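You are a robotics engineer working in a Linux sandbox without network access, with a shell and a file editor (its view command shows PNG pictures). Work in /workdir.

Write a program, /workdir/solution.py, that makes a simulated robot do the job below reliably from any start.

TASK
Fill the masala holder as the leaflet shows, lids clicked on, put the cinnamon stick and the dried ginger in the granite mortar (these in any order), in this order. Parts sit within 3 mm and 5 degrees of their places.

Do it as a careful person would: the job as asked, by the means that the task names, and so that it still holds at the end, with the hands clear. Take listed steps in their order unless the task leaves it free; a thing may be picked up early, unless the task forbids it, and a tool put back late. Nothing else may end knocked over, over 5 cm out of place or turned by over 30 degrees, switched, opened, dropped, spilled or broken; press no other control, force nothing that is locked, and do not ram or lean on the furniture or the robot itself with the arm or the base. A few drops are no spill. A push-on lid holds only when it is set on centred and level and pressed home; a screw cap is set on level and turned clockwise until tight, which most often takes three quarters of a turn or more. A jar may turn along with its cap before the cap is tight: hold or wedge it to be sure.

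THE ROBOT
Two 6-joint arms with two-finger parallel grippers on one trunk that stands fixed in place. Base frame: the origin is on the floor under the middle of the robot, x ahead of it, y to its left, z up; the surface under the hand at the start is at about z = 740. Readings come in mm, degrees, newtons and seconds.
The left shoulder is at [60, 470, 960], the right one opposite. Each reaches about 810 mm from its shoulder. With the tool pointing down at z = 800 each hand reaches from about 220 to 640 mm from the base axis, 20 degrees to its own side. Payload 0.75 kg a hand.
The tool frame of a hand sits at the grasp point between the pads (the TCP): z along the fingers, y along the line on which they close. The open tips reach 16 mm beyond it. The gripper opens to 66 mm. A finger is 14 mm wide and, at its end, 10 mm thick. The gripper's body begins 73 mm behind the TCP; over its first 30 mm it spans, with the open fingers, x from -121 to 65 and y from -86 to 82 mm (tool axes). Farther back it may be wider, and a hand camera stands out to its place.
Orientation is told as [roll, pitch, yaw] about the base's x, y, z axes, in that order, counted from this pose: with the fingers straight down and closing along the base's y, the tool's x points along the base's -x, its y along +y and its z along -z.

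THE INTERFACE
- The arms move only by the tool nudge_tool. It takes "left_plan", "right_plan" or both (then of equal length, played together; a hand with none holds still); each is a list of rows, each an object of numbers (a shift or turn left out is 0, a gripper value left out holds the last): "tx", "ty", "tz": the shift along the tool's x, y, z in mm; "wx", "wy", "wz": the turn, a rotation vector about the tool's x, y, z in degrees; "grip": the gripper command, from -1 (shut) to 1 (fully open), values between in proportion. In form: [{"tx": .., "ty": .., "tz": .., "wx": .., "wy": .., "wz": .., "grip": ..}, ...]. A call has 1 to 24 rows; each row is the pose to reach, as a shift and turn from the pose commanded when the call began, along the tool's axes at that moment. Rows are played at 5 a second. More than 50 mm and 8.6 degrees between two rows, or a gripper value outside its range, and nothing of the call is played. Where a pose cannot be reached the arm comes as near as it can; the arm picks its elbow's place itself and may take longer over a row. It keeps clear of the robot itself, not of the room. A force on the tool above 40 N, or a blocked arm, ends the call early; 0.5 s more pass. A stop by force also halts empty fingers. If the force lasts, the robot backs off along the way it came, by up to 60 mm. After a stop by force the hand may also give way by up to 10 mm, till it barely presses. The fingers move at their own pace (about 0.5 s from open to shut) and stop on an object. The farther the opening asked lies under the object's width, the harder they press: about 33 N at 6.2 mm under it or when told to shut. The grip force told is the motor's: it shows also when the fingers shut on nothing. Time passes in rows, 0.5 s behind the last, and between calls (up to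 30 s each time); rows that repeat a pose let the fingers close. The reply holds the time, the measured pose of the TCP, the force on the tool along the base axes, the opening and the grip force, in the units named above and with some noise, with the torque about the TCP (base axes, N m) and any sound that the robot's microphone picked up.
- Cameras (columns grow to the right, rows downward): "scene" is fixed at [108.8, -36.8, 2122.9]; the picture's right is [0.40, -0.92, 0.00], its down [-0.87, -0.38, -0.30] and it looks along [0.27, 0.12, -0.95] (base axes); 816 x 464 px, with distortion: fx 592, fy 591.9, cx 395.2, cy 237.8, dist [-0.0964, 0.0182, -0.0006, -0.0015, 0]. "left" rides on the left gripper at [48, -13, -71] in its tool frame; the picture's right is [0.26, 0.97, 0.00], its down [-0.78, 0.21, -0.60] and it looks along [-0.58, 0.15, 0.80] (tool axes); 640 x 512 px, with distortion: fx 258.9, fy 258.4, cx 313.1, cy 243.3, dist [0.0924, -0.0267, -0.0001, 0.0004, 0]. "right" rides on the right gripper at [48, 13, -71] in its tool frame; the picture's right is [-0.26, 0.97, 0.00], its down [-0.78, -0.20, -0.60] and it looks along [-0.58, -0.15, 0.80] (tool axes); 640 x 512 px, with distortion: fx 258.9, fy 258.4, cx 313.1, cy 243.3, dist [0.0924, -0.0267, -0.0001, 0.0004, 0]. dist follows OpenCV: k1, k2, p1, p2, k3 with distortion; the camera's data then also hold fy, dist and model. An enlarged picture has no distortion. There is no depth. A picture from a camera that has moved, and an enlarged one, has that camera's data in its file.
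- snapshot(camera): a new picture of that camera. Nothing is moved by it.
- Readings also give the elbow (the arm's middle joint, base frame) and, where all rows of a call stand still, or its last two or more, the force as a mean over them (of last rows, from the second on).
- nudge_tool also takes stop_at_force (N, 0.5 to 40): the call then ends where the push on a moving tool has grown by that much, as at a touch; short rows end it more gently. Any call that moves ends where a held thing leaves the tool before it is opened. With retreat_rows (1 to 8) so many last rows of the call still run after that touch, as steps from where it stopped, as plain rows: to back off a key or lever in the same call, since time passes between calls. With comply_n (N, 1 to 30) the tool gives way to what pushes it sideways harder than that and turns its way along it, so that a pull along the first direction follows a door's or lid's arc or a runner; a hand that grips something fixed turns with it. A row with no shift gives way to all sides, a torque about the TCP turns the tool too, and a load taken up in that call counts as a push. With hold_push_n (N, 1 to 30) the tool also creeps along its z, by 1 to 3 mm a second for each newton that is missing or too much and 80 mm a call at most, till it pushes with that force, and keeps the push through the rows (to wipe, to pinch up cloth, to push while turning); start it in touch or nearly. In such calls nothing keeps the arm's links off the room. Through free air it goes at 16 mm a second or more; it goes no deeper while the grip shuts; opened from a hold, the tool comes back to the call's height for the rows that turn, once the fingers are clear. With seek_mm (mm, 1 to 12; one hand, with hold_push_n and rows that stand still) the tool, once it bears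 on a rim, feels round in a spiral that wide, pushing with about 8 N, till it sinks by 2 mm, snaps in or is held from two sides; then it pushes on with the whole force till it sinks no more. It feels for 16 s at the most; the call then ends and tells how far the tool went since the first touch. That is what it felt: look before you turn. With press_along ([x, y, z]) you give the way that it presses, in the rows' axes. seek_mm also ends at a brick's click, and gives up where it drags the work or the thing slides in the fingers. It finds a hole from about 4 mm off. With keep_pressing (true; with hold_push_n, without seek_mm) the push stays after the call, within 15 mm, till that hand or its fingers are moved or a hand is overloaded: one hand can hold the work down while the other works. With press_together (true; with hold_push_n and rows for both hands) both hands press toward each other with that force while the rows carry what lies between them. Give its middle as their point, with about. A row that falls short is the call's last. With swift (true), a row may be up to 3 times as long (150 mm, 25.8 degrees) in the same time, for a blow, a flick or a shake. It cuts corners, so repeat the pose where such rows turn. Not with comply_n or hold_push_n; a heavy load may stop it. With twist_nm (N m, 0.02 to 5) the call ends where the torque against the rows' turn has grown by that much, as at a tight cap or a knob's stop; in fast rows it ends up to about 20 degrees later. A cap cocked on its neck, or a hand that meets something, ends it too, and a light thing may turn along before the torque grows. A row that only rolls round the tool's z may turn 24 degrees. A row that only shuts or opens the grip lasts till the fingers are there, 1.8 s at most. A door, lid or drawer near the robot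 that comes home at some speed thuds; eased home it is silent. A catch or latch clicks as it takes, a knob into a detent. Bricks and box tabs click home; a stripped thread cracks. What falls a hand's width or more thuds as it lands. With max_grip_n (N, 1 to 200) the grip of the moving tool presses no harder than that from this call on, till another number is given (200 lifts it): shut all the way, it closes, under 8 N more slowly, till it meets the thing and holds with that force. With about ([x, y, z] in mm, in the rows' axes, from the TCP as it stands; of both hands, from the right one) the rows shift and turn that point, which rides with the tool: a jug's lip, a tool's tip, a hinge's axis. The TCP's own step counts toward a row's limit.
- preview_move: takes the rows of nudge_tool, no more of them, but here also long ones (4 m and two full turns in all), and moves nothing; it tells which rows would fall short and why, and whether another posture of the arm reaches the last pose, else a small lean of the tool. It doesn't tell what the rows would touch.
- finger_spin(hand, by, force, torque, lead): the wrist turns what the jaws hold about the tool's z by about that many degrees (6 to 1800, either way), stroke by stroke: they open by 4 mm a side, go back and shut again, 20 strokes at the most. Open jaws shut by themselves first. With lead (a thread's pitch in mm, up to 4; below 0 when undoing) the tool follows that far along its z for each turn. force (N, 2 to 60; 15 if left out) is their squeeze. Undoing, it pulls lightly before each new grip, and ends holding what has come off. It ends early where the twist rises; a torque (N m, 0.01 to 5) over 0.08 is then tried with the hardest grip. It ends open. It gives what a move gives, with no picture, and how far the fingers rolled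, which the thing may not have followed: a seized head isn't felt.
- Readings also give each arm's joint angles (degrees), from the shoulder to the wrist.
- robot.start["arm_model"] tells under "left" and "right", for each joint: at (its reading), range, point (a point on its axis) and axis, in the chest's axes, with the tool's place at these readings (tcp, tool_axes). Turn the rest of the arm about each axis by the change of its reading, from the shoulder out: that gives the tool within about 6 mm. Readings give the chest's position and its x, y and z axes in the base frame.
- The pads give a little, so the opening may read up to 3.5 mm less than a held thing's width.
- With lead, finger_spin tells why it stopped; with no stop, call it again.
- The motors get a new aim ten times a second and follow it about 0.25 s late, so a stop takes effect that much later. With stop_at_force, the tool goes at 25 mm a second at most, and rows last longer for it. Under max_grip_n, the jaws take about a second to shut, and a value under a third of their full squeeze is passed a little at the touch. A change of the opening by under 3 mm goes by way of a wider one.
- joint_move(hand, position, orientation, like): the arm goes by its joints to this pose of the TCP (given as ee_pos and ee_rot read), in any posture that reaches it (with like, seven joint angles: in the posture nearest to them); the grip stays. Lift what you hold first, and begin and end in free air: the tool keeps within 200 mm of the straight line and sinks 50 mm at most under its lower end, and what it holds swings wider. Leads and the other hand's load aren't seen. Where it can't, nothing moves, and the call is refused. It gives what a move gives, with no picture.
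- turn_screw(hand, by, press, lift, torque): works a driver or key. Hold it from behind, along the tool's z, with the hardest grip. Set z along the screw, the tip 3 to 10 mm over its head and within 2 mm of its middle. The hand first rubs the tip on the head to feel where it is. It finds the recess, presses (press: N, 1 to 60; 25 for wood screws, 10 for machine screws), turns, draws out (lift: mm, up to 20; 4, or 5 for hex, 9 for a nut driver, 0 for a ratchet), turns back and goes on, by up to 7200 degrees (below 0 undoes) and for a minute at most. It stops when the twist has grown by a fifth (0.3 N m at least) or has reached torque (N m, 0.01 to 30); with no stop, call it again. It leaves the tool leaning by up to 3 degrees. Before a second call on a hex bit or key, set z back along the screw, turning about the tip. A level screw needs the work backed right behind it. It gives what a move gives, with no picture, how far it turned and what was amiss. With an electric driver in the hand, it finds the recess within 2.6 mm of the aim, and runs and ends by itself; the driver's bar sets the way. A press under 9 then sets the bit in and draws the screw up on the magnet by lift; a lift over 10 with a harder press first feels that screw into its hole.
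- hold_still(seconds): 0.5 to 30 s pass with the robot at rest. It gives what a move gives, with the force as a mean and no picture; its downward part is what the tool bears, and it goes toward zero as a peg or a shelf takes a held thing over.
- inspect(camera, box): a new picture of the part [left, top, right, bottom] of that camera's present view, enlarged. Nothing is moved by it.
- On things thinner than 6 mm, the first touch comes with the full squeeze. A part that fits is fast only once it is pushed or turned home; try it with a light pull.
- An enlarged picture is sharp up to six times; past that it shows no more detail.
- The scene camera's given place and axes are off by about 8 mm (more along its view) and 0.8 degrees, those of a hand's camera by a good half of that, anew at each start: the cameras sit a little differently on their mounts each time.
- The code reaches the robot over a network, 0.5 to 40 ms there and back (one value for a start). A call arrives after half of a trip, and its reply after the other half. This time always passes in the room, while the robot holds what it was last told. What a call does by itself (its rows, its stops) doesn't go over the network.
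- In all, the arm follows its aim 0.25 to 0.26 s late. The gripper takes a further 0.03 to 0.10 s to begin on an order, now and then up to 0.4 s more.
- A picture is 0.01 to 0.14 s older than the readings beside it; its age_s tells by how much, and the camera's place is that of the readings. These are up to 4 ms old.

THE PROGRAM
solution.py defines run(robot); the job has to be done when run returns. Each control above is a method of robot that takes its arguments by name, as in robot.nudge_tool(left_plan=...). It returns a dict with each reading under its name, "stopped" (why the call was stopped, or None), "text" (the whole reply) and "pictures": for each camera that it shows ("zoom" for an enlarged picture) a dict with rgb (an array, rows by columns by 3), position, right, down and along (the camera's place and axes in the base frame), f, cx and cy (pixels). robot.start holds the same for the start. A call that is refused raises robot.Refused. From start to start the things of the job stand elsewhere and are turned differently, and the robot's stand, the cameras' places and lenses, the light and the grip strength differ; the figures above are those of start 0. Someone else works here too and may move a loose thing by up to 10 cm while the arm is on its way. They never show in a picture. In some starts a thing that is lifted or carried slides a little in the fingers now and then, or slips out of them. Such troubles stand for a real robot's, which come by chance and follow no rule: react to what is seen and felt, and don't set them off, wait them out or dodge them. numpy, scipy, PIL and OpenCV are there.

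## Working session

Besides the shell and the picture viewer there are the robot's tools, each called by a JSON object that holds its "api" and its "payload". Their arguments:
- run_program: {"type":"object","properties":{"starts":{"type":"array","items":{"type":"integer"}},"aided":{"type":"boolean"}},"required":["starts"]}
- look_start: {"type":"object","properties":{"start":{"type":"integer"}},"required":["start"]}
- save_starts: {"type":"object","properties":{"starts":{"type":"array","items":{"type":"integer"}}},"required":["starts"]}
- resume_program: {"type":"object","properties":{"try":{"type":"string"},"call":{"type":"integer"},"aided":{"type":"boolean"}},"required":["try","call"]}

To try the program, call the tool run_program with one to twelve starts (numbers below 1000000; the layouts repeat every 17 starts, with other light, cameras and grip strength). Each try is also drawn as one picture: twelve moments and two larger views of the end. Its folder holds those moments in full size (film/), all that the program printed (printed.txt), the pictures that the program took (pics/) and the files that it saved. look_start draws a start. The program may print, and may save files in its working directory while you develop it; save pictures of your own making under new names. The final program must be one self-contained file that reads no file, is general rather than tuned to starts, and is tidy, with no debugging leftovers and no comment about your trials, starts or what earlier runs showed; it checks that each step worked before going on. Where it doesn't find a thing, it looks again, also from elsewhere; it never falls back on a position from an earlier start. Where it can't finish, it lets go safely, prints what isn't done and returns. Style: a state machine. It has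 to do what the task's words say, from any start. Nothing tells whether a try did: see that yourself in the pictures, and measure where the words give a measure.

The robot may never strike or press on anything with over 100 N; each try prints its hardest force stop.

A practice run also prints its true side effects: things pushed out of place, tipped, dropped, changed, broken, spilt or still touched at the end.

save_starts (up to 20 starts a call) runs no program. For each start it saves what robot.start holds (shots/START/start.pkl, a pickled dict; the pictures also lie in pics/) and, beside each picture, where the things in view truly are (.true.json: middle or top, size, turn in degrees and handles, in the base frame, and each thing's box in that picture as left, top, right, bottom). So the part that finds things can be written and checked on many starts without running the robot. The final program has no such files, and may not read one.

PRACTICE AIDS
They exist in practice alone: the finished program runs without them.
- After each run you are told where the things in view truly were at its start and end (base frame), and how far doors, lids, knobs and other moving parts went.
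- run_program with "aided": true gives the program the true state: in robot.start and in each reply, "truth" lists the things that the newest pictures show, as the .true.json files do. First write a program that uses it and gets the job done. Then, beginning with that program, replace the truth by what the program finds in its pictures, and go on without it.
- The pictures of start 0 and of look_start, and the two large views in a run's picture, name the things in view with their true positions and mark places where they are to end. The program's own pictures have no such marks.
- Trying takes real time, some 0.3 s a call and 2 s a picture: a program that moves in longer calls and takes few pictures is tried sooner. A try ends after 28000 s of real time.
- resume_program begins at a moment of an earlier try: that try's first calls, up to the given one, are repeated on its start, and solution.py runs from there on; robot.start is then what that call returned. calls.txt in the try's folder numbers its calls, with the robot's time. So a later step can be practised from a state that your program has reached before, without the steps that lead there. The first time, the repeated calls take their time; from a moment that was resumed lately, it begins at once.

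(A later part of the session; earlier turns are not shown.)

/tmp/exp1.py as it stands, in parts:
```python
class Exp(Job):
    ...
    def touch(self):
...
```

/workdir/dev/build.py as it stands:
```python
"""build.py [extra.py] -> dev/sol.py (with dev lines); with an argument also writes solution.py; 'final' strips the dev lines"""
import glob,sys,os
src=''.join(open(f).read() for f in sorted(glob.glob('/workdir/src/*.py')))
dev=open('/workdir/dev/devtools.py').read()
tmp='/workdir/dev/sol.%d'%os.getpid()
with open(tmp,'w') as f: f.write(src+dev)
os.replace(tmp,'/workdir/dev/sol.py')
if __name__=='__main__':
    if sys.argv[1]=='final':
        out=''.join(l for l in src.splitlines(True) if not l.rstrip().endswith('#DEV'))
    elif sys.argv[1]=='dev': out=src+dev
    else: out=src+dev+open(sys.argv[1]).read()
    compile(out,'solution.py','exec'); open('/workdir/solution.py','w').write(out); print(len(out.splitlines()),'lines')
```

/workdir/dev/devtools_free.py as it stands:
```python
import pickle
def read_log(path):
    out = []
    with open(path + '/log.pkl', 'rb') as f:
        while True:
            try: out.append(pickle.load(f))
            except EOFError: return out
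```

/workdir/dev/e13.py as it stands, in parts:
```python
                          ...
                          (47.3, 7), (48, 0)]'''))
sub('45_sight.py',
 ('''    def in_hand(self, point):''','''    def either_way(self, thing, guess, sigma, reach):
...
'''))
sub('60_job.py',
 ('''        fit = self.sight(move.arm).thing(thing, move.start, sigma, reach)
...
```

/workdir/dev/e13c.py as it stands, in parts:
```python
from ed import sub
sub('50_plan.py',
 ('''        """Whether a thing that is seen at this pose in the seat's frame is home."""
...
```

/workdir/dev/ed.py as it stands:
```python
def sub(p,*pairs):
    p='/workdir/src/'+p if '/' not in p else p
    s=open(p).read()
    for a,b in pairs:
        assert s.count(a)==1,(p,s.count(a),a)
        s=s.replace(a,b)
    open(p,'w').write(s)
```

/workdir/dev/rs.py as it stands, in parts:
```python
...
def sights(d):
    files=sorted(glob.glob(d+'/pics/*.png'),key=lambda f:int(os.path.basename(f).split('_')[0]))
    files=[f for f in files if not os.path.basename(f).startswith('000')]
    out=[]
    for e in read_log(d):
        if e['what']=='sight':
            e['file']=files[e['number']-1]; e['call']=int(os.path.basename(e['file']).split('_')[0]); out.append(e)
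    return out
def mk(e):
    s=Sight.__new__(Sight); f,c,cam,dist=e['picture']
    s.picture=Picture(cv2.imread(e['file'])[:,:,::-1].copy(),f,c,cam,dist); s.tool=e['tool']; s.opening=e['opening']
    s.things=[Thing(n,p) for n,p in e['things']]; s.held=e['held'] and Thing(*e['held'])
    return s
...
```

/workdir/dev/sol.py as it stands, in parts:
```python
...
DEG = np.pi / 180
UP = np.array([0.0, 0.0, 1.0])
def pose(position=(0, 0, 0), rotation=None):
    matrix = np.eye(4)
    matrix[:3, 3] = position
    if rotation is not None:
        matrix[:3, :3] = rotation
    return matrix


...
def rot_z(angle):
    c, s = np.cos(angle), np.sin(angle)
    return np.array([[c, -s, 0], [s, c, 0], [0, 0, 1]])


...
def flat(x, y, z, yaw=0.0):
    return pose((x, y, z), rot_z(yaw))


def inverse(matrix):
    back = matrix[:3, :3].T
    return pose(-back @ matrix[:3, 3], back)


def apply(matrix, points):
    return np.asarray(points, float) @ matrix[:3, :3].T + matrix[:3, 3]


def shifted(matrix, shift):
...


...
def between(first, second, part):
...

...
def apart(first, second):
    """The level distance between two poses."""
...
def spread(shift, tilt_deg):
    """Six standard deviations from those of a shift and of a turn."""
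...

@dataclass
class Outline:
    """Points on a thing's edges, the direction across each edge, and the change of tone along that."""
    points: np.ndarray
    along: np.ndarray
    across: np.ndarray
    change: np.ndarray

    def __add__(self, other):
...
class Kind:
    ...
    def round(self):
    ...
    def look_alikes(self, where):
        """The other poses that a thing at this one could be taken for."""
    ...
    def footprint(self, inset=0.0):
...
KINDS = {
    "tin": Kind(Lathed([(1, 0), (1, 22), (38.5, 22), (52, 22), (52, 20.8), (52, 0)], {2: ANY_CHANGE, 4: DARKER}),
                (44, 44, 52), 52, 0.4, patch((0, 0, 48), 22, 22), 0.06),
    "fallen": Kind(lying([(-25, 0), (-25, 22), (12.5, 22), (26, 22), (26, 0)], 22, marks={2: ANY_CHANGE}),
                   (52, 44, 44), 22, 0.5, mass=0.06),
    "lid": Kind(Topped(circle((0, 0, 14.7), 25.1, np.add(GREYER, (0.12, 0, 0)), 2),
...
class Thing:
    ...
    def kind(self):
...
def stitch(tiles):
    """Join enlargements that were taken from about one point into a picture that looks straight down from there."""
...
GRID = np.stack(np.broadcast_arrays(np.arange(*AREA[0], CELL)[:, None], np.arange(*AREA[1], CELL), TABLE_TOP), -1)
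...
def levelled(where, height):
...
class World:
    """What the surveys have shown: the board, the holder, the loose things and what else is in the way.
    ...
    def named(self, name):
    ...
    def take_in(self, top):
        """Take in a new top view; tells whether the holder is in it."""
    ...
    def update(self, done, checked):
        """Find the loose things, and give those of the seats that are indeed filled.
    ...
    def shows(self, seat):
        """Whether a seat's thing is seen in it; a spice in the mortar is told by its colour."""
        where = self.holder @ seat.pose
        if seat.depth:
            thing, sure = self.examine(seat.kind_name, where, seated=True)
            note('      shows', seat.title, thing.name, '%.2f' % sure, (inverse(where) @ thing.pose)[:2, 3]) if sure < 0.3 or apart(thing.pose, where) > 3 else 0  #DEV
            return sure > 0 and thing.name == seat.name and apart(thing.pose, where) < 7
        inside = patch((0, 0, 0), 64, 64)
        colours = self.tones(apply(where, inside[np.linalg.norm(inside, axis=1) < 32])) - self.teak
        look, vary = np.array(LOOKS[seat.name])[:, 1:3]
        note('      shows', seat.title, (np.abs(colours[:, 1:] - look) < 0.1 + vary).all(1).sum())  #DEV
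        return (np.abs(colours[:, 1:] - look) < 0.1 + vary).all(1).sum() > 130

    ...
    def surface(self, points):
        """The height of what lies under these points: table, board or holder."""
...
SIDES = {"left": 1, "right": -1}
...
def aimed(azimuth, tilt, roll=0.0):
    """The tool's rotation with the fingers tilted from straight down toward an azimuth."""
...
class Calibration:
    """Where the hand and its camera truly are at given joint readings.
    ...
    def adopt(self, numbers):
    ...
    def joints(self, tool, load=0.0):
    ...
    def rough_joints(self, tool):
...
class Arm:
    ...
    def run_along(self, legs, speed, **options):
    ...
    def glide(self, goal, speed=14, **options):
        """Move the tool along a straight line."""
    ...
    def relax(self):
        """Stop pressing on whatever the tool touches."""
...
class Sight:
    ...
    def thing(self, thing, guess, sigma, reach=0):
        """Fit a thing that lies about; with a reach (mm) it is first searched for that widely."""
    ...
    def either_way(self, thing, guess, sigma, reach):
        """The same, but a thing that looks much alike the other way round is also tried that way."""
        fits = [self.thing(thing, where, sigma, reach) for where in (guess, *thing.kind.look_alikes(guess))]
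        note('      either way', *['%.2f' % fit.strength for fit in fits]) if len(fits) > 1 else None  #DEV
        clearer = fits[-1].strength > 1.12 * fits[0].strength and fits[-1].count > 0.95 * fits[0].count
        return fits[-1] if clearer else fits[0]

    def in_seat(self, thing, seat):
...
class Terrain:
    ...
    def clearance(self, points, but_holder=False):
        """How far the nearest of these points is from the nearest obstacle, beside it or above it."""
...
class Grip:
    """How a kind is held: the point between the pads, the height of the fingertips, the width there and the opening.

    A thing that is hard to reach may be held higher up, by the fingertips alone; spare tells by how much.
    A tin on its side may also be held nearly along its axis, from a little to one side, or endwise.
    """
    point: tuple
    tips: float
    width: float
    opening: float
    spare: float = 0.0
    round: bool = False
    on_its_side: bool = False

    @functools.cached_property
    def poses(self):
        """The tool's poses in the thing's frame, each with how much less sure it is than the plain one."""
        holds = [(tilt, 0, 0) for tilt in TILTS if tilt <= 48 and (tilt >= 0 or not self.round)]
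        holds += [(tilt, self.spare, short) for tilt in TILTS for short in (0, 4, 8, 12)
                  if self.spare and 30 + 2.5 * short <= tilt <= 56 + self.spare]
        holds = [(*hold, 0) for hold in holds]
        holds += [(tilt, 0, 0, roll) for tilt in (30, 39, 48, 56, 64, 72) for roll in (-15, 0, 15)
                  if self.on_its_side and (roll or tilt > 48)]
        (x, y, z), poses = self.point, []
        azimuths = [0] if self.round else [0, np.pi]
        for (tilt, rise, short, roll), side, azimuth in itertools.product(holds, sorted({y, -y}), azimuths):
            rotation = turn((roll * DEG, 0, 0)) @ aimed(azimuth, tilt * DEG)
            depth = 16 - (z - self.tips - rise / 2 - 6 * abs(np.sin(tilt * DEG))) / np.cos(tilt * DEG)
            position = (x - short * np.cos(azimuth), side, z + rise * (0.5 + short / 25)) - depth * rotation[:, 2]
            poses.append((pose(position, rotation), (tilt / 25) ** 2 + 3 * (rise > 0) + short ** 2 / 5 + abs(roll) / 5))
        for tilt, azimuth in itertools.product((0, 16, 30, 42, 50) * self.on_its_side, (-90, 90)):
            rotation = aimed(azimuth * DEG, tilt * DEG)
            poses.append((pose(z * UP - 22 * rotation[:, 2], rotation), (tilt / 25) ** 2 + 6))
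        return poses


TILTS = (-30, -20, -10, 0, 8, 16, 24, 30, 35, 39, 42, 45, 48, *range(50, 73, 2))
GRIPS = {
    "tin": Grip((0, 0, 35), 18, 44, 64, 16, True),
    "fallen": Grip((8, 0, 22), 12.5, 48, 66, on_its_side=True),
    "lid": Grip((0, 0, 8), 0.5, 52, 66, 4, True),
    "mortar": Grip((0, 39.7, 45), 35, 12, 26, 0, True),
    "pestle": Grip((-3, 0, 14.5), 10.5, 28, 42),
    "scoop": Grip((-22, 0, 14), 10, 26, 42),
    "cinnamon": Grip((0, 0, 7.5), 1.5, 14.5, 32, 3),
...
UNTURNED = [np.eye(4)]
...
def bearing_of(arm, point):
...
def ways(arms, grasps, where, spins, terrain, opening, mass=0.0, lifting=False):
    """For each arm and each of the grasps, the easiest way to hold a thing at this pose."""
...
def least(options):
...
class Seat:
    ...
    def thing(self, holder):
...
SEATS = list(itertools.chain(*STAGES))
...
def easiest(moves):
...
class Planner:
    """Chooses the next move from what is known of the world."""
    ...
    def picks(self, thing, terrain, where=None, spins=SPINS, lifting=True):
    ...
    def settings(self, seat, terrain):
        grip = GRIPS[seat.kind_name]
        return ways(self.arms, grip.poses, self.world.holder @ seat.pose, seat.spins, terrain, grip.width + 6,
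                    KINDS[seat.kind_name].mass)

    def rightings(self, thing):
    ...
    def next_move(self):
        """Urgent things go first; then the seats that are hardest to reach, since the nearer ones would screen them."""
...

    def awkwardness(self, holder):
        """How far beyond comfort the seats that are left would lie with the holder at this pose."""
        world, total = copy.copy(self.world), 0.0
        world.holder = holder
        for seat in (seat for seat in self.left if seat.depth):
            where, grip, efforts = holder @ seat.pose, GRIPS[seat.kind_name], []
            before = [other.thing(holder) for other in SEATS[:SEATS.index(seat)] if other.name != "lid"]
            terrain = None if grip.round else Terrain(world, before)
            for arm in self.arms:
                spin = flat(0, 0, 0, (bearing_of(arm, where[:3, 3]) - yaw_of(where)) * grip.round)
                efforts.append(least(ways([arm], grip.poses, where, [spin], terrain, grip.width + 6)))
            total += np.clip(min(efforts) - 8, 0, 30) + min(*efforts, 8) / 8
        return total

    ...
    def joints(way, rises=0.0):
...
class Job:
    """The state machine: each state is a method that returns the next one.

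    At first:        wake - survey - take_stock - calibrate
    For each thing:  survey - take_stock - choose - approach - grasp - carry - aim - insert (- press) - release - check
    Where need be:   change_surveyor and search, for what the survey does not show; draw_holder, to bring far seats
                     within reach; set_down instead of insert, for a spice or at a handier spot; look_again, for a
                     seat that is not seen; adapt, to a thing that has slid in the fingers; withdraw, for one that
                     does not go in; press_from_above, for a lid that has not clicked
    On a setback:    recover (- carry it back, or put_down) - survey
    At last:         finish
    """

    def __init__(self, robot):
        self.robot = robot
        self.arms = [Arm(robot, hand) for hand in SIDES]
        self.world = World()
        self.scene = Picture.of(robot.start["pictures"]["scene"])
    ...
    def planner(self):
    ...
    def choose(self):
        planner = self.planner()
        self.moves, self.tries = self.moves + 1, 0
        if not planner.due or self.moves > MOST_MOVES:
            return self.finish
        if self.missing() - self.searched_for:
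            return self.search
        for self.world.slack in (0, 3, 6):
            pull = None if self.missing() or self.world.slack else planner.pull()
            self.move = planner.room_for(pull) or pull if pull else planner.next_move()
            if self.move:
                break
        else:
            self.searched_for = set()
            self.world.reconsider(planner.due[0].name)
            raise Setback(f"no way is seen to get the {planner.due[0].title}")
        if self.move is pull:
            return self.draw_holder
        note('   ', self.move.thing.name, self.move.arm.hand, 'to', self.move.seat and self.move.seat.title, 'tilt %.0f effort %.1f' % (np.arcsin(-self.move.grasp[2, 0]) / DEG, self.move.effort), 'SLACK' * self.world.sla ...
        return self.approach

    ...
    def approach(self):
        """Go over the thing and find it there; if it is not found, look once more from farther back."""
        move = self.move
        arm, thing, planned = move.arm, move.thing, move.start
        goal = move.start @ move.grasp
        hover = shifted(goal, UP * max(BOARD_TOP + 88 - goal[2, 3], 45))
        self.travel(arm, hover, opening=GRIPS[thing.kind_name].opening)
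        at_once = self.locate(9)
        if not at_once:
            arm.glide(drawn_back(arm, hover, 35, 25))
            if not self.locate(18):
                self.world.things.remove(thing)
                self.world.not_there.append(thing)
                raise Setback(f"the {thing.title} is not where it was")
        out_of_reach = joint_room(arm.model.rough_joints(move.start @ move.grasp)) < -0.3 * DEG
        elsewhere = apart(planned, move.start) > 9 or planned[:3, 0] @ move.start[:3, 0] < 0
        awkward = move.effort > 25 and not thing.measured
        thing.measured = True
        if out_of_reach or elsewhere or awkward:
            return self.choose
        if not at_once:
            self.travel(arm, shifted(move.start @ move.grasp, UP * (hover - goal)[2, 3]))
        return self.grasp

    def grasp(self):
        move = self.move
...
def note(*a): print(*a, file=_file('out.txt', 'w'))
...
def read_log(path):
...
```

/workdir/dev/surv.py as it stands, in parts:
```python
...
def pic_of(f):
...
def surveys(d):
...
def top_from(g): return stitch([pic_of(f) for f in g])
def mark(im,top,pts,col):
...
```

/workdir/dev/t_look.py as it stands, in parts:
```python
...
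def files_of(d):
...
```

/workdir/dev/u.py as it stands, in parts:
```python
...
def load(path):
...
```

```bash
cd /workdir; grep -n "FLIPPED" -B3 -A75 runs/039_start1155/out.txt | cut -c1-200
```

```text
282- 619.9 take_stock
283-    239 holder [429.05  75.27] -89.3 sco(585,-89,746/0) cin(567,164,746/0) gin(263,137,746/0)
284- 619.9 choose
285:    FLIPPED on purpose
286-    scoop right to scoop in its slot tilt 24 effort 4.7 
287- 619.9 approach
288-      either way 0.45 0.56
289-    found [10.84 47.09 -0.38] lean 0.0 (0.0) yaw 179.0 support 0.89 0.85 108
290- 628.4 choose
291-    scoop right to None tilt -30 effort 9.1 
292- 628.4 approach
293-    found [-1.44 -0.55 -0.62] lean 0.0 (0.0) yaw -0.6 support 0.88 0.86 108
294- 643.7 grasp
295-    found [0.38 0.71 0.23] lean 0.0 (0.0) yaw -0.1 support 0.90 0.88 111
296-    at [-0.71  0.3  -0.01] dz -0.3 q2 58.7 q5 50.4
297-    width 24.9 27.7
298- 648.8 carry
299-    bent [  80 -160    0    0] dip 0 cost 1416 plain 5009
300-    STOP time_s: 652.8 | left_ee_pos: [59.0, 149.1, 1100.0] | left_ee_rot: [-0.1, -6.0, -90.2] | left_wrist_force: [0.7, 0.0, -0.1] | left_moment: [0.03, -0.02, 0.0] | left_gripper_width: 22.1 | l
301-SETBACK Stopped('stopped in row 10 (right hand): the held thing left the tool; the commanded pose is now the measured one') 
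302- 652.8 recover
303- 657.2 survey
304- 665.6 take_stock
305-    256 holder [429.05  75.27] -89.3 sco(582,-98,746/0) cin(567,164,746/0) gin(263,137,746/0)
306- 665.6 choose
307-    scoop right to None tilt -20 effort 8.9 
308- 665.6 approach
309-      either way 0.58 0.37
310-    found [-0.35 -1.93 -1.02] lean 0.0 (0.0) yaw -0.8 support 0.89 0.86 107
311- 683.5 grasp
312-    found [-0.28  0.29  0.09] lean 0.0 (0.0) yaw 0.0 support 0.86 0.84 105
313-    at [-0.82 -0.   -0.03] dz -0.3 q2 62.6 q5 62.0
314-    width 24.8 28.1
315- 688.9 carry
316-    bent [ 80   0 -80 -80] dip 0 cost 1176 plain 2701
317-    STOP time_s: 695.1 | left_ee_pos: [58.9, 149.0, 1100.0] | left_ee_rot: [-0.2, -6.1, -90.2] | left_wrist_force: [0.0, -0.3, 0.5] | left_moment: [-0.01, -0.02, 0.0] | left_gripper_width: 22.1 | 
318-SETBACK Stopped('stopped in row 20 (right hand): the held thing left the tool; the commanded pose is now the measured one') 
319- 695.1 recover
320- 699.3 survey
321- 706.4 take_stock
322-    272 holder [429.05  75.26] -89.3 sco(573,-150,746/0) cin(567,164,746/0) gin(263,137,746/0)
323- 706.4 choose
324-SETBACK Setback('no way is seen to get the scoop in its slot') 
325- 706.4 recover
326- 706.4 survey
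327- 706.4 take_stock
328-    286 holder [429.05  75.27] -89.3 sco(573,-150,746/0) cin(567,164,746/0) gin(263,137,746/0)
329- 706.4 choose
330-SETBACK Setback('no way is seen to get the scoop in its slot') 
331- 706.4 recover
332- 706.4 survey
333- 706.4 take_stock
334-    300 holder [429.05  75.27] -89.3 cin(567,164,746/0) gin(263,137,746/0)
335- 706.4 choose
336- 706.4 search
337-    left 
338-    right 
339- 737.9 choose
340-SETBACK Setback('no way is seen to get the scoop in its slot') 
341- 737.9 recover
342- 744.5 survey
343- 748.1 take_stock
344-    332 holder [429.05  75.27] -89.3 sco(573,-150,746/0) cin(567,164,746/0) gin(263,137,746/0)
345- 748.1 choose
346-SETBACK Setback('no way is seen to get the scoop in its slot') 
347- 748.1 recover
348- 748.1 survey
349- 748.1 take_stock
350-    346 holder [429.05  75.26] -89.3 sco(573,-150,746/0) cin(567,164,746/0) gin(263,137,746/0)
351- 748.1 choose
352-SETBACK Setback('no way is seen to get the scoop in its slot') 
353- 748.1 recover
354- 748.1 survey
355- 748.1 take_stock
356-    360 holder [429.05  75.27] -89.3 cin(567,164,746/0) gin(263,137,746/0)
357- 748.1 choose
358- 748.1 search
359-    left 
360-    right 
```

```bash
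cd /workdir; grep -n "no longer in sight" -B9 -A8 runs/039_start1151/out.txt | cut -c1-220; grep -E "worst" runs/039_start1151/out.txt runs/039_start1155/out.txt; grep -h "shows scoop" runs/03[3-9]*/out.txt | head -20; cat dev/mk_w.py dev/x_resume.py; sed -n 1,58p src/40_arm.py
```

```text
213- 547.8 take_stock
214-    146 holder [492.42   3.77] -91.4 mor(441,-240,746/0) lid(716,255,740/0) pes(558,-277,746/0) sco(468,-363,746/0) cin(427,208,746/0) gin(344,-1,746/0)
215- 547.8 choose
216-    lid left to None tilt 35 effort 9.2 
217- 547.8 approach
218-    found [-2.23 -0.54  0.4 ] lean 0.1 (0.0) yaw -0.0 support 1.00 1.00 73
219- 557.4 grasp
220-    found [ 0.27 -1.19 -0.43] lean 0.1 (0.1) yaw -0.0 support 0.02 0.00 1
221-    found [3.88 1.42 1.03] lean 0.1 (0.1) yaw 0.0 support 0.07 0.02 5
222:SETBACK Setback('the lid is no longer in sight') 
223- 559.3 recover
224- 563.4 survey
225- 571.7 take_stock
226-      shows tea tin in its well tea 0.29 [-1.56  0.5 ]
227-      shows lid on the cardamom tin lid 0.64 [-1.55 -2.82]
228-    158 holder [492.27   3.65] -91.4 mor(441,-241,746/0) lid(791,268,740/0) pes(558,-278,746/0) sco(467,-364,746/0) cin(427,208,746/0) gin(346,-2,746/0)
229- 571.7 choose
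230-SETBACK Setback('no way is seen to get the lid on the tea tin') 
runs/039_start1151/out.txt:    left 7 worst 1.3 offsets [-1.44 -0.4   0.34  1.69 -1.85 -0.83] base [-0.13  5.3   0.5   0.03 -0.09 -0.  ] mount [ 0.2   2.04 -2.7   0.12  0.12  0.03]
runs/039_start1151/out.txt:    right 7 worst 1.4 offsets [-1.17 -0.11 -0.43 -0.1   0.21 -1.96] base [-13.83   7.89  -0.24   0.31   0.2   -0.  ] mount [-2.18 -0.04 -4.92 -0.46 -0.03 -0.13]
runs/039_start1155/out.txt:    left 7 worst 1.1 offsets [ 0.81 -0.69  0.17 -0.12  1.08  0.5 ] base [-18.14   1.45  -0.39  -0.31   0.35   0.  ] mount [-3.37 -2.68  0.72  0.31  0.08  0.11]
runs/039_start1155/out.txt:    right 7 worst 3.7 offsets [ 1.6   0.65 -0.45 -2.91 -0.17  1.11] base [-11.32   3.72   2.39  -0.04  -0.17   0.  ] mount [ -2.49   1.07 -12.6   -0.18  -0.01   0.08]
      shows scoop in its slot scoop 0.78 [ 2.85 -1.45]
      shows scoop in its slot scoop 0.77 [ 2.85 -1.45]
      shows scoop in its slot scoop 0.78 [ 2.85 -1.45]
      shows scoop in its slot scoop 0.79 [ 2.85 -1.45]
      shows scoop in its slot scoop 0.20 [-0.59  0.6 ]
      shows scoop in its slot scoop 0.20 [-0.54  0.62]
      shows scoop in its slot scoop 0.20 [-0.58  0.61]
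"""mk_w.py run:n ... -> /tmp/w_<run>.pkl : world at the n-th scene survey (0-based; -1 last)"""
from surv import *
import sys,pickle,sol
sol.note=lambda *a:None
for a in sys.argv[1:]:
    run,n=a.split(':'); d=glob.glob('/workdir/runs/%s_start%s'%tuple(run.split('_')))[0]
    S=surveys(d); S=[g for g in S if len(g)==len(S[0]) and json.load(open(g[0][:-4]+'.json'))['position'][2]>1400]
    w=World(); w.take_in(top_from(S[0])); w.update([],set()); w.take_in(top_from(S[int(n)]))
    done=[s for s in SEATS[:4] if w.shows(s)]; done=w.update(done,set()); w.top=None
    pickle.dump((w,[SEATS.index(s) for s in done]),open('/tmp/w_%s.pkl'%run,'wb')); print(run,[s.name for s in done],[(t.name,t.fallen,t.pose[:3,3].round().tolist(),round(yaw_of(t.pose)/DEG),round(np.arcsin(t.pose[2,0])/DEG)) for t in w.things if t.name in SPICES or t.name=='cinnamon'])


def run(robot):
    start = robot.start
    start['pictures'] = {c: robot.snapshot(camera=c)['pictures'][c] for c in ('scene', 'left', 'right')}
    snap_count(3)
    job = Job(robot)
    job.done = [s for s in SEATS if any(w in s.title for w in DONE)]
    job.run()
DONE = []


# ---------------------------------------------------------------- the arms

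SIDES = {"left": 1, "right": -1}
UPPER_ARM, FOREARM, HAND = np.array([59.5, 0, 300]), 300.0, 199.75
LOWEST_JOINTS = np.array([-170, -95, 22, -150, 12, -165]) * DEG
HIGHEST_JOINTS = np.array([170, 69.7, 170, 150, 122, 165]) * DEG
STIFFNESS = np.array([3.4, 3.4, 3.4, 1.3, 1.3, 1.3]) / DEG
SHOULDER_TORQUE = 13.0


def shoulder(hand):
    return np.array([60.0, 470.0 * SIDES[hand], 960.0])


def chain(hand, joints):
    """The tool's pose, the six joint axes and a point on each of them."""
    base = rot_z(joints[0])
    elbow = shoulder(hand) + base @ rot_y(joints[1]) @ UPPER_ARM
    forearm = base @ rot_y(joints[1] + joints[2])
    wrist = elbow + FOREARM * forearm[:, 2]
    rolled = forearm @ rot_z(joints[3])
    rotation = rolled @ rot_y(joints[4]) @ rot_z(joints[5])
    axes = np.array([UP, base[:, 1], base[:, 1], forearm[:, 2], rolled[:, 1], rotation[:, 2]])
    points = np.array([shoulder(hand), shoulder(hand), elbow, wrist, wrist, wrist])
    return pose(wrist + HAND * rotation[:, 2], rotation), axes, points


def forward(hand, joints):
    return chain(hand, joints)[0]


def backward(hand, tool, least_elbow=0.0):
    """The joint angles for a tool pose, or for each of a stack; where that is too far, the hand ends short of it."""
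    x, y, z = (tool[..., :3, 3] - HAND * tool[..., :3, 2] - shoulder(hand)).T
    upper, offset = np.linalg.norm(UPPER_ARM), np.arctan2(UPPER_ARM[0], UPPER_ARM[2])
    bend = np.arccos(np.clip((x * x + y * y + z * z - upper ** 2 - FOREARM ** 2) / (2 * upper * FOREARM), -1, 1))
    bend = np.maximum(bend, least_elbow - offset)
    lean = np.arctan2(np.hypot(x, y), z) - np.arctan2(FOREARM * np.sin(bend), upper + FOREARM * np.cos(bend))
    heading = np.arctan2(y, x)
    ahead, aside, upward = np.moveaxis(tool[..., :3, :3], (-2, -1), (0, 1))
    ahead, aside = np.cos(heading) * ahead + np.sin(heading) * aside, np.cos(heading) * aside - np.sin(heading) * ahead
    cos, sin = np.cos(lean + bend), np.sin(lean + bend)
    across, along = cos * ahead - sin * upward, sin * ahead + cos * upward
    return np.array([heading, lean - offset, bend + offset, np.arctan2(aside[2], across[2]),
                     np.arccos(np.clip(along[2], -1, 1)), np.arctan2(along[1], -along[0])]).T


def joint_room(joints):
    return np.minimum(joints - LOWEST_JOINTS, HIGHEST_JOINTS - joints).min(-1)


def torques(hand, joints, force, own_weight=True):
    """What the arm's weight and a force (N) on the tool do to each joint, in N m."""
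    tool, axes, points = chain(hand, joints)
    loads = [(tool[:3, 3], np.asarray(force, float), 6)]
    if own_weight:
```

```bash
cd /workdir; cp -r src dev/src_039; cat > /tmp/e.py <<'E'
from ed import sub
sub('45_sight.py',
('''        note('      either way', *['%.2f' % fit.strength for fit in fits]) if len(fits) > 1 else None  #DEV
        clearer = fits[-1].strength > 1.12 * fits[0].strength and fits[-1].count > 0.95 * fits[0].count
        return fits[-1] if clearer else fits[0]
''','''        note('      either way', *['%.2f %d' % (fit.strength, fit.count) for fit in fits]) if len(fits) > 1 else None  #DEV
        return fits[-1] if fits[-1].strength * fits[-1].count > 1.22 * fits[0].strength * fits[0].count else fits[0]
'''))
sub('30_survey.py',
('''            return sure > 0 and thing.name == seat.name and apart(thing.pose, where) < 7
''','''            # The edges of the scoop's slot are much like those of its handle.
            return sure > 0.27 * (seat.name == "scoop") and thing.name == seat.name and apart(thing.pose, where) < 7
'''))
sub('50_plan.py',
('''    A tin on its side may also be held nearly along its axis, from a little to one side, or endwise.
''','''    A tin on its side may also be held nearly along its axis, from a little to one side, or endwise. Rolls are the
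    angles by which the hand may lean to one side for a thing that lies crosswise and far off.
'''),
('''    on_its_side: bool = False
''','''    on_its_side: bool = False
    rolls: tuple = ()
'''),
('''        (x, y, z), poses = self.point, []
''','''        holds += [(tilt, 0, 0, roll) for tilt in (-20, 0, 20) for roll in self.rolls]
        (x, y, z), poses = self.point, []
'''),
('''            poses.append((pose(position, rotation), (tilt / 25) ** 2 + 3 * (rise > 0) + short ** 2 / 5 + abs(roll) / 5))
''','''            doubt = (tilt / 25) ** 2 + 3 * (rise > 0) + short ** 2 / 5 + abs(roll) * (1 if self.rolls else 0.2)
            poses.append((pose(position, rotation), doubt))
'''),
('Grip((-22, 0, 14), 10, 26, 42),','Grip((-22, 0, 14), 10, 26, 42, rolls=(-18, -10, 10, 18)),'),
('''        grip = GRIPS[seat.kind_name]
        return ways(self.arms, grip.poses, self.world.holder @ seat.pose, seat.spins, terrain, grip.width + 6,
                    KINDS[seat.kind_name].mass)
''','''        """The ways to put a thing into its seat; one that is held from aside does not sit surely enough for that."""
        grip = GRIPS[seat.kind_name]
        options = ways(self.arms, grip.poses, self.world.holder @ seat.pose, seat.spins, terrain, grip.width + 6,
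                       KINDS[seat.kind_name].mass)
        return [replace(way, effort=np.inf) if abs(way.grasp[2, 1]) > 0.1 else way for way in options]
'''),
('''@dataclass
class Pull:''','''@dataclass
class Tug(Move):
    """The shut fingertips press on a lid and draw it along; last is the tool's pose at the end."""
    last: np.ndarray


@dataclass
class Pull:'''),
('''    def awkwardness(self, holder):''','''    def touch(self, arm, lid, where, short):
        """The easiest way to set the shut fingertips on a lid at this pose, this far short of its middle."""
        bearing = bearing_of(arm, where[:3, 3])
        point = apply(where, lid.kind.pivot * UP) - short * rot_z(bearing)[:, 0]
        rotations = [aimed(bearing, tilt * DEG) for tilt in TILTS if tilt >= 0]
        touches = [(inverse(where) @ pose(point - rotation @ (4, 0, 16), rotation), 0) for rotation in rotations]
        return min(ways([arm], touches, where, UNTURNED, self.terrain(lid), 0), key=lambda way: way.effort)

    def tug(self):
        """The move that draws a lid which lies beyond any grasp nearer, as far as its way is clear; or None."""
        tugs = []
        for lid in self.world.named("lid") if self.due[0].name == "lid" else ():
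            terrain, rim = self.terrain(lid), apply(lid.pose, lid.kind.footprint(-4))
            for arm in self.arms if least(self.picks(lid, terrain)) == np.inf else ():
                way, length = -rot_z(bearing_of(arm, lid.pose[:3, 3]))[:, 0], 0
                while length < 60 and terrain.clearance(ahead := rim + way * (length + 5)) > 5:
                    if self.world.surface(ahead).max() > self.world.surface(rim).max():
                        break
                    length += 5
                end = shifted(lid.pose, way * length)
                for short in (6, 11, 15, 18, 21) * (length > 10):
                    first, last = self.touch(arm, lid, lid.pose, short), self.touch(arm, lid, end, short)
                    tugs.append(Tug(first.effort + last.effort + short / 2, arm, lid, first.grasp, lid.pose, end, None,
                                    self.world.holder, end @ last.grasp))
        return easiest(tugs)

    def awkwardness(self, holder):'''))
sub('60_job.py',
('''                     within reach; set_down instead of insert, for a spice or at a handier spot; look_again, for a
                     seat that is not seen; adapt, to a thing that has slid in the fingers; withdraw, for one that
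                     does not go in; press_from_above, for a lid that has not clicked
''','''                     within reach; draw_lid instead of grasp, for a lid beyond it; set_down instead of insert, for a
                     spice or at a handier spot; look_again, for a seat that is not seen; adapt, to a thing that has
                     slid in the fingers; withdraw, for one that does not go in; press_from_above, for a lid that has
                     not clicked
'''),
('''        else:
            self.searched_for = set()
''','''        self.move = self.move or planner.tug()
        if self.move is None:
            self.searched_for = set()
'''),
('''        return self.grasp

''','''        return self.draw_lid if isinstance(move, Tug) else self.grasp

    def draw_lid(self):
        """Press on a lid that is too far off to grasp with the shut fingertips, and draw it nearer."""
        tug = self.move
        arm, first = tug.arm, tug.start @ tug.grasp
        self.setbacks += 1
        arm.glide(shifted(first, 15 * UP), 8, opening=0)
        arm.glide(shifted(first, -3 * UP), 5, free=False)
        note('    touch', (arm.tool - first)[:3, 3], arm.joints / DEG, arm.reply[arm.hand + '_wrist_force'])  #DEV
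        arm.run_along([[shifted(between(first, tug.last, part), -16 * UP) for part in np.linspace(0, 1, 8)]], 5,
                      free=False)
        note('    drawn', (arm.tool - tug.last)[:3, 3], arm.joints / DEG, arm.reply[arm.hand + '_wrist_force'])  #DEV
        arm.relax()
        arm.glide(shifted(arm.tool, 50 * UP), free=False)
        return self.survey

'''))
E
./py /tmp/e.py; cat > /tmp/a.py <<'E'
from t_look import *
import sol,time
sol.note=lambda *a:None
class A: pass
def arms(nums):
    out=[]
    for hand,(off,base,mount) in zip(SIDES,nums):
        a=A(); a.hand=hand; a.side=SIDES[hand]; a.mishaps=[]; a.model=Calibration(hand,np.eye(4))
        a.model.adopt(np.r_[np.array(off)*DEG,Calibration.EXPECTED[6:12],np.array(base)*spread(1,1),np.zeros(6)]); out.append(a)
    return out
d='/workdir/runs/039_start1151'
es=[e for e in read_log(d) if e['what']=='lookout']; fs=files_of(d)
def top_of(e):
    tiles=[pic_of(f) for f in fs[e['number']-9:e['number']]]
    for t,c in zip(tiles,e['tiles']): t.camera=c[2]
    return stitch(tiles)
e=[e for e in es if e['number']==158][0]
w=World(True,flat(492.3,3.7,766,-91.4*DEG)); print(w.take_in(top_of(e))); done=w.update(SEATS[:7],set(SEATS[:7]))
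print([(t.name,t.pose[:3,3]) for t in w.things])
ar=arms([([-1.44,-0.4,0.34,1.69,-1.85,-0.83],[-0.13,5.3,0.5,0.03,-0.09,0],0),([-1.17,-0.11,-0.43,-0.1,0.21,-1.96],[-13.83,7.89,-0.24,0.31,0.2,0],0)])
w.slack=6; p=Planner(ar,w,done); t0=time.time(); t=p.tug(); print(time.time()-t0)
lid=w.named('lid')[0]
print([round(p.touch(ar[0],lid,lid.pose,s).effort,1) for s in (6,11,15,18,21)])
if t:
    f=t.start@t.grasp; print(t.effort,f[:3,3],t.last[:3,3],t.end[:3,3],ar[0].model.rough_joints(f)/DEG,ar[0].model.rough_joints(t.last)/DEG, least(p.picks(lid,p.terrain(lid),t.end)))
    print([ (ar[0].model.joints(shifted(between(f,t.last,q),-16*UP))/DEG).round(1)[[1,2,4]] for q in np.linspace(0,1,5)])
im=w.top.rgb[:,:,::-1].copy(); mark(im,w.top,GRID[w.clutter>0][::9],(0,0,255)); cv2.imwrite('/tmp/m.png',cv2.resize(im,None,fx=.5,fy=.5))
d='/workdir/runs/039_start1155'
gs=[x for x in surveys(d) if len(x)==14 and json.load(open(x[0][:-4]+'.json'))['position'][2]>1400]
w=World(); w.take_in(top_from(gs[0])); w.update([],set()); w.take_in(top_from(gs[-1])); done=w.update(SEATS[:10],set(SEATS[:10]))
ar=arms([([0.81,-0.69,0.17,-0.12,1.08,0.5],[-18.14,1.45,-0.39,-0.31,0.35,0],0),([1.6,0.65,-0.45,-2.91,-0.17,1.11],[-11.32,3.72,2.39,-0.04,-0.17,0],0)])
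p=Planner(ar,w,done); t0=time.time(); m=p.next_move(); print(time.time()-t0,[(t.name,t.pose[:3,3]) for t in w.things])
if m: print(m.thing.name,m.effort,m.seat,m.grasp,m.end[:3,3],ar[1].model.rough_joints(m.start@m.grasp)/DEG)
E
./py /tmp/a.py
```

```text
True
[('mortar', array([ 440.99, -240.74,  746.  ])), ('lid', array([791.05, 267.86, 740.  ])), ('pestle', array([ 558.21, -287.18,  746.  ])), ('scoop', array([ 467.58, -364.13,  746.  ])), ('cinnamon', array([426.85, 208.24, 746.  ])), ('ginger', array([345.5 ,  -1.51, 746.  ]))]
0.533379077911377
[inf, inf, np.float64(9.8), np.float64(8.0), np.float64(5.2)]
16.19993031853052 [761.03 276.16 767.7 ] [706.27 291.3  769.65] [733.22 283.85 740.  ] [-14.53  68.27  47.16   0.    14.57  -1.18] [-14.55  57.91  61.57  -0.89  23.52  -0.36] 3.9200109936462395
[array([69.9, 45.6, 13.4]), array([66.7, 50.5, 15. ]), array([63.9, 54.5, 17. ]), array([61.5, 57.9, 19.3]), array([59.3, 60.8, 21.9])]
12.431844472885132 [('scoop', array([ 573.4 , -150.12,  746.  ])), ('cinnamon', array([567.22, 163.87, 746.  ])), ('ginger', array([263.45, 137.42, 746.  ]))]
scoop 17.041365208828346 None [[  1.    -0.    -0.   -22.  ]
 [ -0.    -0.98  -0.17   2.08]
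 [ -0.     0.17  -0.98  25.82]
 [  0.     0.     0.     1.  ]] [ 400.69 -291.43  746.  ] [27.1  60.26 46.81  4.09 63.08 83.05]
```

View /tmp/m.png

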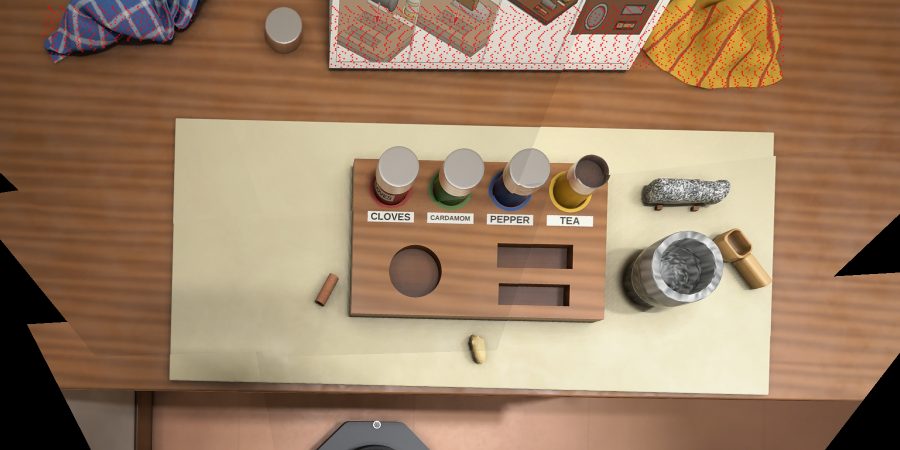

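```bash
cd /workdir; cat > /tmp/b.py <<'E'
from rs import *
import sys,sol
sol.note=lambda *a:None
seat=[s for s in SEATS if s.name=='pestle'][0]
for d in sorted(glob.glob('/workdir/runs/03[79]_*'))[int(sys.argv[1])::2]:
    out=[]
    es=sights(d)
    for name in ('pestle','scoop'):
        near=[e for e in es if not e['held'] and any(t[0]==name and apart(t[1],e['tool'])<45 for t in e['things'])]
        held=[e['call'] for e in es if e['held'] and e['held'][0]==name]
        picks=near[:1]+[e for e in near if held and e['call']>held[-1]][:1]*(name=='pestle')
        for i,e in enumerate(picks):
            s=mk(e); t=[t for t in s.things if t.name==name][0]
            sigma=spread((5,5,1),(.3,.3,4)) if i==0 else spread((4,2,.01),(.01,.01,2))
            g=t.pose if i==0 else levelled(t.pose,754)
            f=[s.thing(t,x,sigma,9) for x in (g,*t.kind.look_alikes(g))]
            out.append('%s%d %.2f %.2f'%(name[:3],i,f[1].strength/f[0].strength,f[1].strength*f[1].count/(f[0].strength*f[0].count+1e-9)))
    print(d[-13:],' | '.join(out),flush=True)
E
(PYTHONPATH=dev python /tmp/b.py 0 > /tmp/b0.txt 2>&1 &); sleep 1; PYTHONPATH=dev python /tmp/b.py 1 > /tmp/b1.txt 2>&1; sleep 5; sort /tmp/b0.txt /tmp/b1.txt; grep -h "shows pestle" runs/03[3-9]*/out.txt | head
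```

```text
    from rs import *
    from rs import *
    from sol import *
    from sol import *
    import cv2
    import cv2
  File "/tmp/b.py", line 1, in <module>
  File "/tmp/b.py", line 1, in <module>
  File "/workdir/dev/rs.py", line 3, in <module>
  File "/workdir/dev/rs.py", line 3, in <module>
  File "/workdir/dev/sol.py", line 17, in <module>
  File "/workdir/dev/sol.py", line 17, in <module>
ModuleNotFoundError: No module named 'cv2'
ModuleNotFoundError: No module named 'cv2'
Traceback (most recent call last):
Traceback (most recent call last):
```

```bash
cd /workdir; ./py /tmp/b.py 0 > /tmp/b0.txt 2>&1 & sleep 1; cd /workdir; ./py /tmp/b.py 1 > /tmp/b1.txt 2>&1; wait; sort /tmp/b0.txt /tmp/b1.txt
```

```text
037_start1116 pes0 1.62 3.06 | pes1 0.85 0.82 | sco0 0.64 0.61
037_start1120 pes0 1.31 1.87 | pes1 0.79 0.68 | sco0 0.71 0.54
037_start1122 pes0 1.28 1.49 | pes1 0.63 0.45 | sco0 0.65 0.53
037_start1126 pes0 1.77 2.81 | pes1 0.54 0.31 | sco0 0.68 0.57
037_start1127 pes0 1.44 2.04 | pes1 0.58 0.36 | sco0 0.68 0.59
037_start1128 pes0 1.57 2.42 | pes1 0.53 0.32 | sco0 0.66 0.55
037_start1129 pes0 1.31 1.89 | pes1 0.85 0.79 | sco0 0.76 0.70
037_start1131 pes0 1.27 1.74 | pes1 0.51 0.28 | sco0 0.67 0.58
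037_start1132 pes0 1.19 1.39 | pes1 0.69 0.52 | sco0 0.98 0.67
037_start1134 pes0 1.58 2.74 | pes1 0.68 0.50 | sco0 0.65 0.44
039_start1141 pes0 0.72 0.57 | pes1 0.57 0.36 | sco0 1.28 1.83
039_start1142 pes0 0.78 0.68 | pes1 0.58 0.40 | sco0 0.48 0.24
039_start1144 pes0 0.64 0.42 | pes1 0.62 0.43 | sco0 1.44 1.98
039_start1147 pes0 0.57 0.33 | pes1 0.73 0.59 | sco0 1.47 2.54
039_start1148 pes0 0.69 0.51 | pes1 0.65 0.49 | sco0 1.09 1.64
039_start1151 
039_start1153 pes0 0.67 0.47 | pes1 0.53 0.29 | sco0 1.43 1.92
039_start1155 pes0 0.54 0.35 | pes1 0.84 0.86 | sco0 1.24 1.91
```

```bash
cd /workdir; sed -i 's/> 1.22 \* fits\[0\]/> 1.15 * fits[0]/' src/45_sight.py; python dev/build.py dev/x_blind.py
```

```text
2732 lines
```

{"api": "run_program", "payload": {"starts": [1151,1155,1148,1044]}}

```text
start 1151: the program ran to its end; ended at 866 s after 591 calls; force stops 0; side effects: none; picture: runs/040_start1151/film.png
truly, at the start (base frame, mm): teak masala holder middle [495.0, 4.0, 756.0], turned -91.0 degrees; clove tin middle [657.0, 144.0, 772.0], turned -134.0 degrees; cardamom tin middle [314.0, 166.0, 772.0], turned 57.0 degrees; pepper tin middle [337.0, 96.0, 772.0], turned 90.0 degrees; tea leaf tin middle [310.0, 354.0, 772.0], turned 128.0 degrees; granite mortar middle [448.0, -241.0, 773.0], turned 89.0 degrees; granite pestle middle [565.0, -277.0, 760.0], turned -91.0 degrees; wooden scoop middle [475.0, -362.0, 755.0], turned -141.0 degrees; steel tin lid middle [459.0, 347.0, 753.0], turned 85.0 degrees; steel tin lid middle [616.0, 226.0, 753.0], turned 40.0 degrees; steel tin lid middle [650.0, 424.0, 752.0], turned -139.0 degrees; steel tin lid middle [715.0, 258.0, 747.0], turned 9.0 degrees; cinnamon stick middle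 [427.0, 207.0, 754.0], turned 152.0 degrees; dried ginger middle [348.0, -3.0, 754.0], turned 11.0 degrees; cream work board middle [480.0, 4.0, 745.0], turned -91.0 degrees
truly, at the end (base frame, mm): teak masala holder middle [496.0, 4.0, 756.0], turned -90.0 degrees; clove tin middle [564.0, 124.0, 780.0], turned -137.0 degrees; cardamom tin middle [562.0, 43.0, 780.0], turned 7.0 degrees; pepper tin middle [562.0, -37.0, 780.0], turned 77.0 degrees; tea leaf tin middle [562.0, -116.0, 780.0], turned 76.0 degrees; granite mortar middle [450.0, 89.0, 781.0], turned 61.0 degrees; granite pestle middle [474.0, -70.0, 768.0], turned -91.0 degrees; wooden scoop middle [422.0, -69.0, 763.0], turned -90.0 degrees; steel tin lid middle [562.0, -116.0, 803.0], turned 16.0 degrees; steel tin lid middle [562.0, 43.0, 803.0], turned 43.0 degrees; steel tin lid middle [562.0, -37.0, 803.0], turned 144.0 degrees; steel tin lid middle [564.0, 124.0, 803.0], turned 2.0 degrees; cinnamon stick middle [450.0, 89.0, 779.0], turned 137.0 degrees; dried ginger middle [453.0, 88.0, 795.0], turned -52.0 degrees

start 1155: the program ran to its end; ended at 833 s after 624 calls; force stops 0; side effects: none; picture: runs/040_start1155/film.png
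truly, at the start (base frame, mm): teak masala holder middle [447.0, 68.0, 756.0], turned -90.0 degrees; clove tin middle [359.0, 501.0, 770.0], turned -83.0 degrees; cardamom tin middle [408.0, 381.0, 772.0], turned -63.0 degrees; pepper tin middle [262.0, 453.0, 772.0], turned -104.0 degrees; tea leaf tin middle [263.0, 244.0, 772.0], turned -52.0 degrees; granite mortar middle [402.0, -177.0, 773.0], turned 90.0 degrees; granite pestle middle [520.0, -212.0, 760.0], turned -90.0 degrees; wooden scoop middle [601.0, -99.0, 755.0], turned 77.0 degrees; steel tin lid middle [430.0, 458.0, 753.0], turned 0.0 degrees; steel tin lid middle [674.0, 168.0, 747.0], turned 1.0 degrees; steel tin lid middle [602.0, 268.0, 753.0], turned -156.0 degrees; steel tin lid middle [570.0, 461.0, 753.0], turned -83.0 degrees; cinnamon stick middle [586.0, 155.0, 754.0], turned -90.0 degrees; dried ginger middle [282.0, 133.0, 754.0], turned 6.0 degrees; cream work board middle [432.0, 68.0, 745.0], turned -90.0 degrees
truly, at the end (base frame, mm): teak masala holder middle [447.0, 68.0, 756.0], turned -90.0 degrees; clove tin middle [512.0, 188.0, 780.0], turned -130.0 degrees; cardamom tin middle [513.0, 108.0, 780.0], turned -59.0 degrees; pepper tin middle [512.0, 29.0, 780.0], turned -4.0 degrees; tea leaf tin middle [513.0, -52.0, 780.0], turned 38.0 degrees; granite mortar middle [401.0, 152.0, 781.0], turned -168.0 degrees; granite pestle middle [425.0, -7.0, 768.0], turned -90.0 degrees; wooden scoop middle [373.0, -5.0, 763.0], turned -91.0 degrees; steel tin lid middle [513.0, 108.0, 803.0], turned -39.0 degrees; steel tin lid middle [513.0, -52.0, 803.0], turned -24.0 degrees; steel tin lid middle [512.0, 188.0, 803.0], turned 162.0 degrees; steel tin lid middle [512.0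, 29.0, 803.0], turned -127.0 degrees; cinnamon stick middle [400.0, 152.0, 779.0], turned -45.0 degrees; dried ginger middle [401.0, 152.0, 795.0], turned -47.0 degrees

start 1148: the program ran to its end; ended at 757 s after 520 calls; force stops 0; side effects: none; picture: runs/040_start1148/film.png
truly, at the start (base frame, mm): teak masala holder middle [447.0, 68.0, 756.0], turned -90.0 degrees; clove tin middle [267.0, 461.0, 772.0], turned -105.0 degrees; cardamom tin middle [399.0, 506.0, 769.0], turned 19.0 degrees; pepper tin middle [281.0, 232.0, 772.0], turned -30.0 degrees; tea leaf tin middle [662.0, 174.0, 766.0], turned 45.0 degrees; granite mortar middle [299.0, -250.0, 773.0], turned -66.0 degrees; granite pestle middle [520.0, -212.0, 760.0], turned -90.0 degrees; wooden scoop middle [421.0, -282.0, 755.0], turned 149.0 degrees; steel tin lid middle [537.0, 542.0, 747.0], turned 145.0 degrees; steel tin lid middle [637.0, 81.0, 751.0], turned -42.0 degrees; steel tin lid middle [560.0, 362.0, 753.0], turned 123.0 degrees; steel tin lid middle [632.0, 268.0, 751.0], turned -12.0 degrees; cinnamon stick middle [279.0, 67.0, 754.0], turned 103.0 degrees; dried ginger middle [296.0, -29.0, 754.0], turned 113.0 degrees; cream work board middle [432.0, 68.0, 745.0], turned -90.0 degrees
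truly, at the end (base frame, mm): teak masala holder middle [447.0, 68.0, 756.0], turned -90.0 degrees; clove tin middle [514.0, 187.0, 780.0], turned -145.0 degrees; cardamom tin middle [513.0, 108.0, 780.0], turned -51.0 degrees; pepper tin middle [513.0, 28.0, 780.0], turned 43.0 degrees; tea leaf tin middle [513.0, -52.0, 780.0], turned 11.0 degrees; granite mortar middle [402.0, 152.0, 781.0], turned 103.0 degrees; granite pestle middle [427.0, -6.0, 768.0], turned -90.0 degrees; wooden scoop middle [374.0, -9.0, 763.0], turned -91.0 degrees; steel tin lid middle [513.0, 108.0, 803.0], turned 97.0 degrees; steel tin lid middle [514.0, 187.0, 803.0], turned -91.0 degrees; steel tin lid middle [513.0, 28.0, 803.0], turned 90.0 degrees; steel tin lid middle [513.0, -52.0, 803.0], turned -33.0 degrees; cinnamon stick middle [402.0, 152.0, 779.0], turned 137.0 degrees; dried ginger middle [399.0, 151.0, 795.0], turned 137.0 degrees

start 1044: the program ran to its end; ended at 829 s after 567 calls; force stops 0; side effects: none; picture: runs/040_start1044/film.png
truly, at the start (base frame, mm): teak masala holder middle [485.0, -75.0, 756.0], turned -90.0 degrees; clove tin middle [638.0, 48.0, 772.0], turned 157.0 degrees; cardamom tin middle [350.0, 146.0, 772.0], turned -95.0 degrees; pepper tin middle [358.0, 325.0, 772.0], turned 14.0 degrees; tea leaf tin middle [698.0, -172.0, 766.0], turned 91.0 degrees; granite mortar middle [466.0, -342.0, 773.0], turned -178.0 degrees; granite pestle middle [557.0, -355.0, 760.0], turned -90.0 degrees; wooden scoop middle [327.0, -284.0, 755.0], turned -51.0 degrees; steel tin lid middle [479.0, 326.0, 753.0], turned 48.0 degrees; steel tin lid middle [427.0, 240.0, 753.0], turned -73.0 degrees; steel tin lid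 middle [655.0, 330.0, 752.0], turned 31.0 degrees; steel tin lid middle [718.0, 175.0, 747.0], turned -46.0 degrees; cinnamon stick middle [321.0, -86.0, 754.0], turned -85.0 degrees; dried ginger middle [318.0, -140.0, 754.0], turned 150.0 degrees; cream work board middle [470.0, -75.0, 745.0], turned -90.0 degrees
truly, at the end (base frame, mm): teak masala holder middle [484.0, -76.0, 756.0], turned -91.0 degrees; clove tin middle [551.0, 44.0, 780.0], turned 122.0 degrees; cardamom tin middle [550.0, -36.0, 780.0], turned -118.0 degrees; pepper tin middle [550.0, -117.0, 780.0], turned -44.0 degrees; tea leaf tin middle [549.0, -197.0, 780.0], turned 156.0 degrees; granite mortar middle [438.0, 11.0, 781.0], turned -63.0 degrees; granite pestle middle [460.0, -150.0, 768.0], turned -90.0 degrees; wooden scoop middle [407.0, -150.0, 763.0], turned -91.0 degrees; steel tin lid middle [551.0, 44.0, 803.0], turned 87.0 degrees; steel tin lid middle [550.0, -117.0, 803.0], turned -97.0 degrees; steel tin lid middle [550.0, -36.0, 803.0], turned -16.0 degrees; steel tin lid middle [549.0, -197.0, 803.0], turned -172.0 degrees; cinnamon stick middle [449.0, -1.0, 787.0], turned -138.0 degrees; dried ginger middle [438.0, 9.0, 779.0], turned 50.0 degrees
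```

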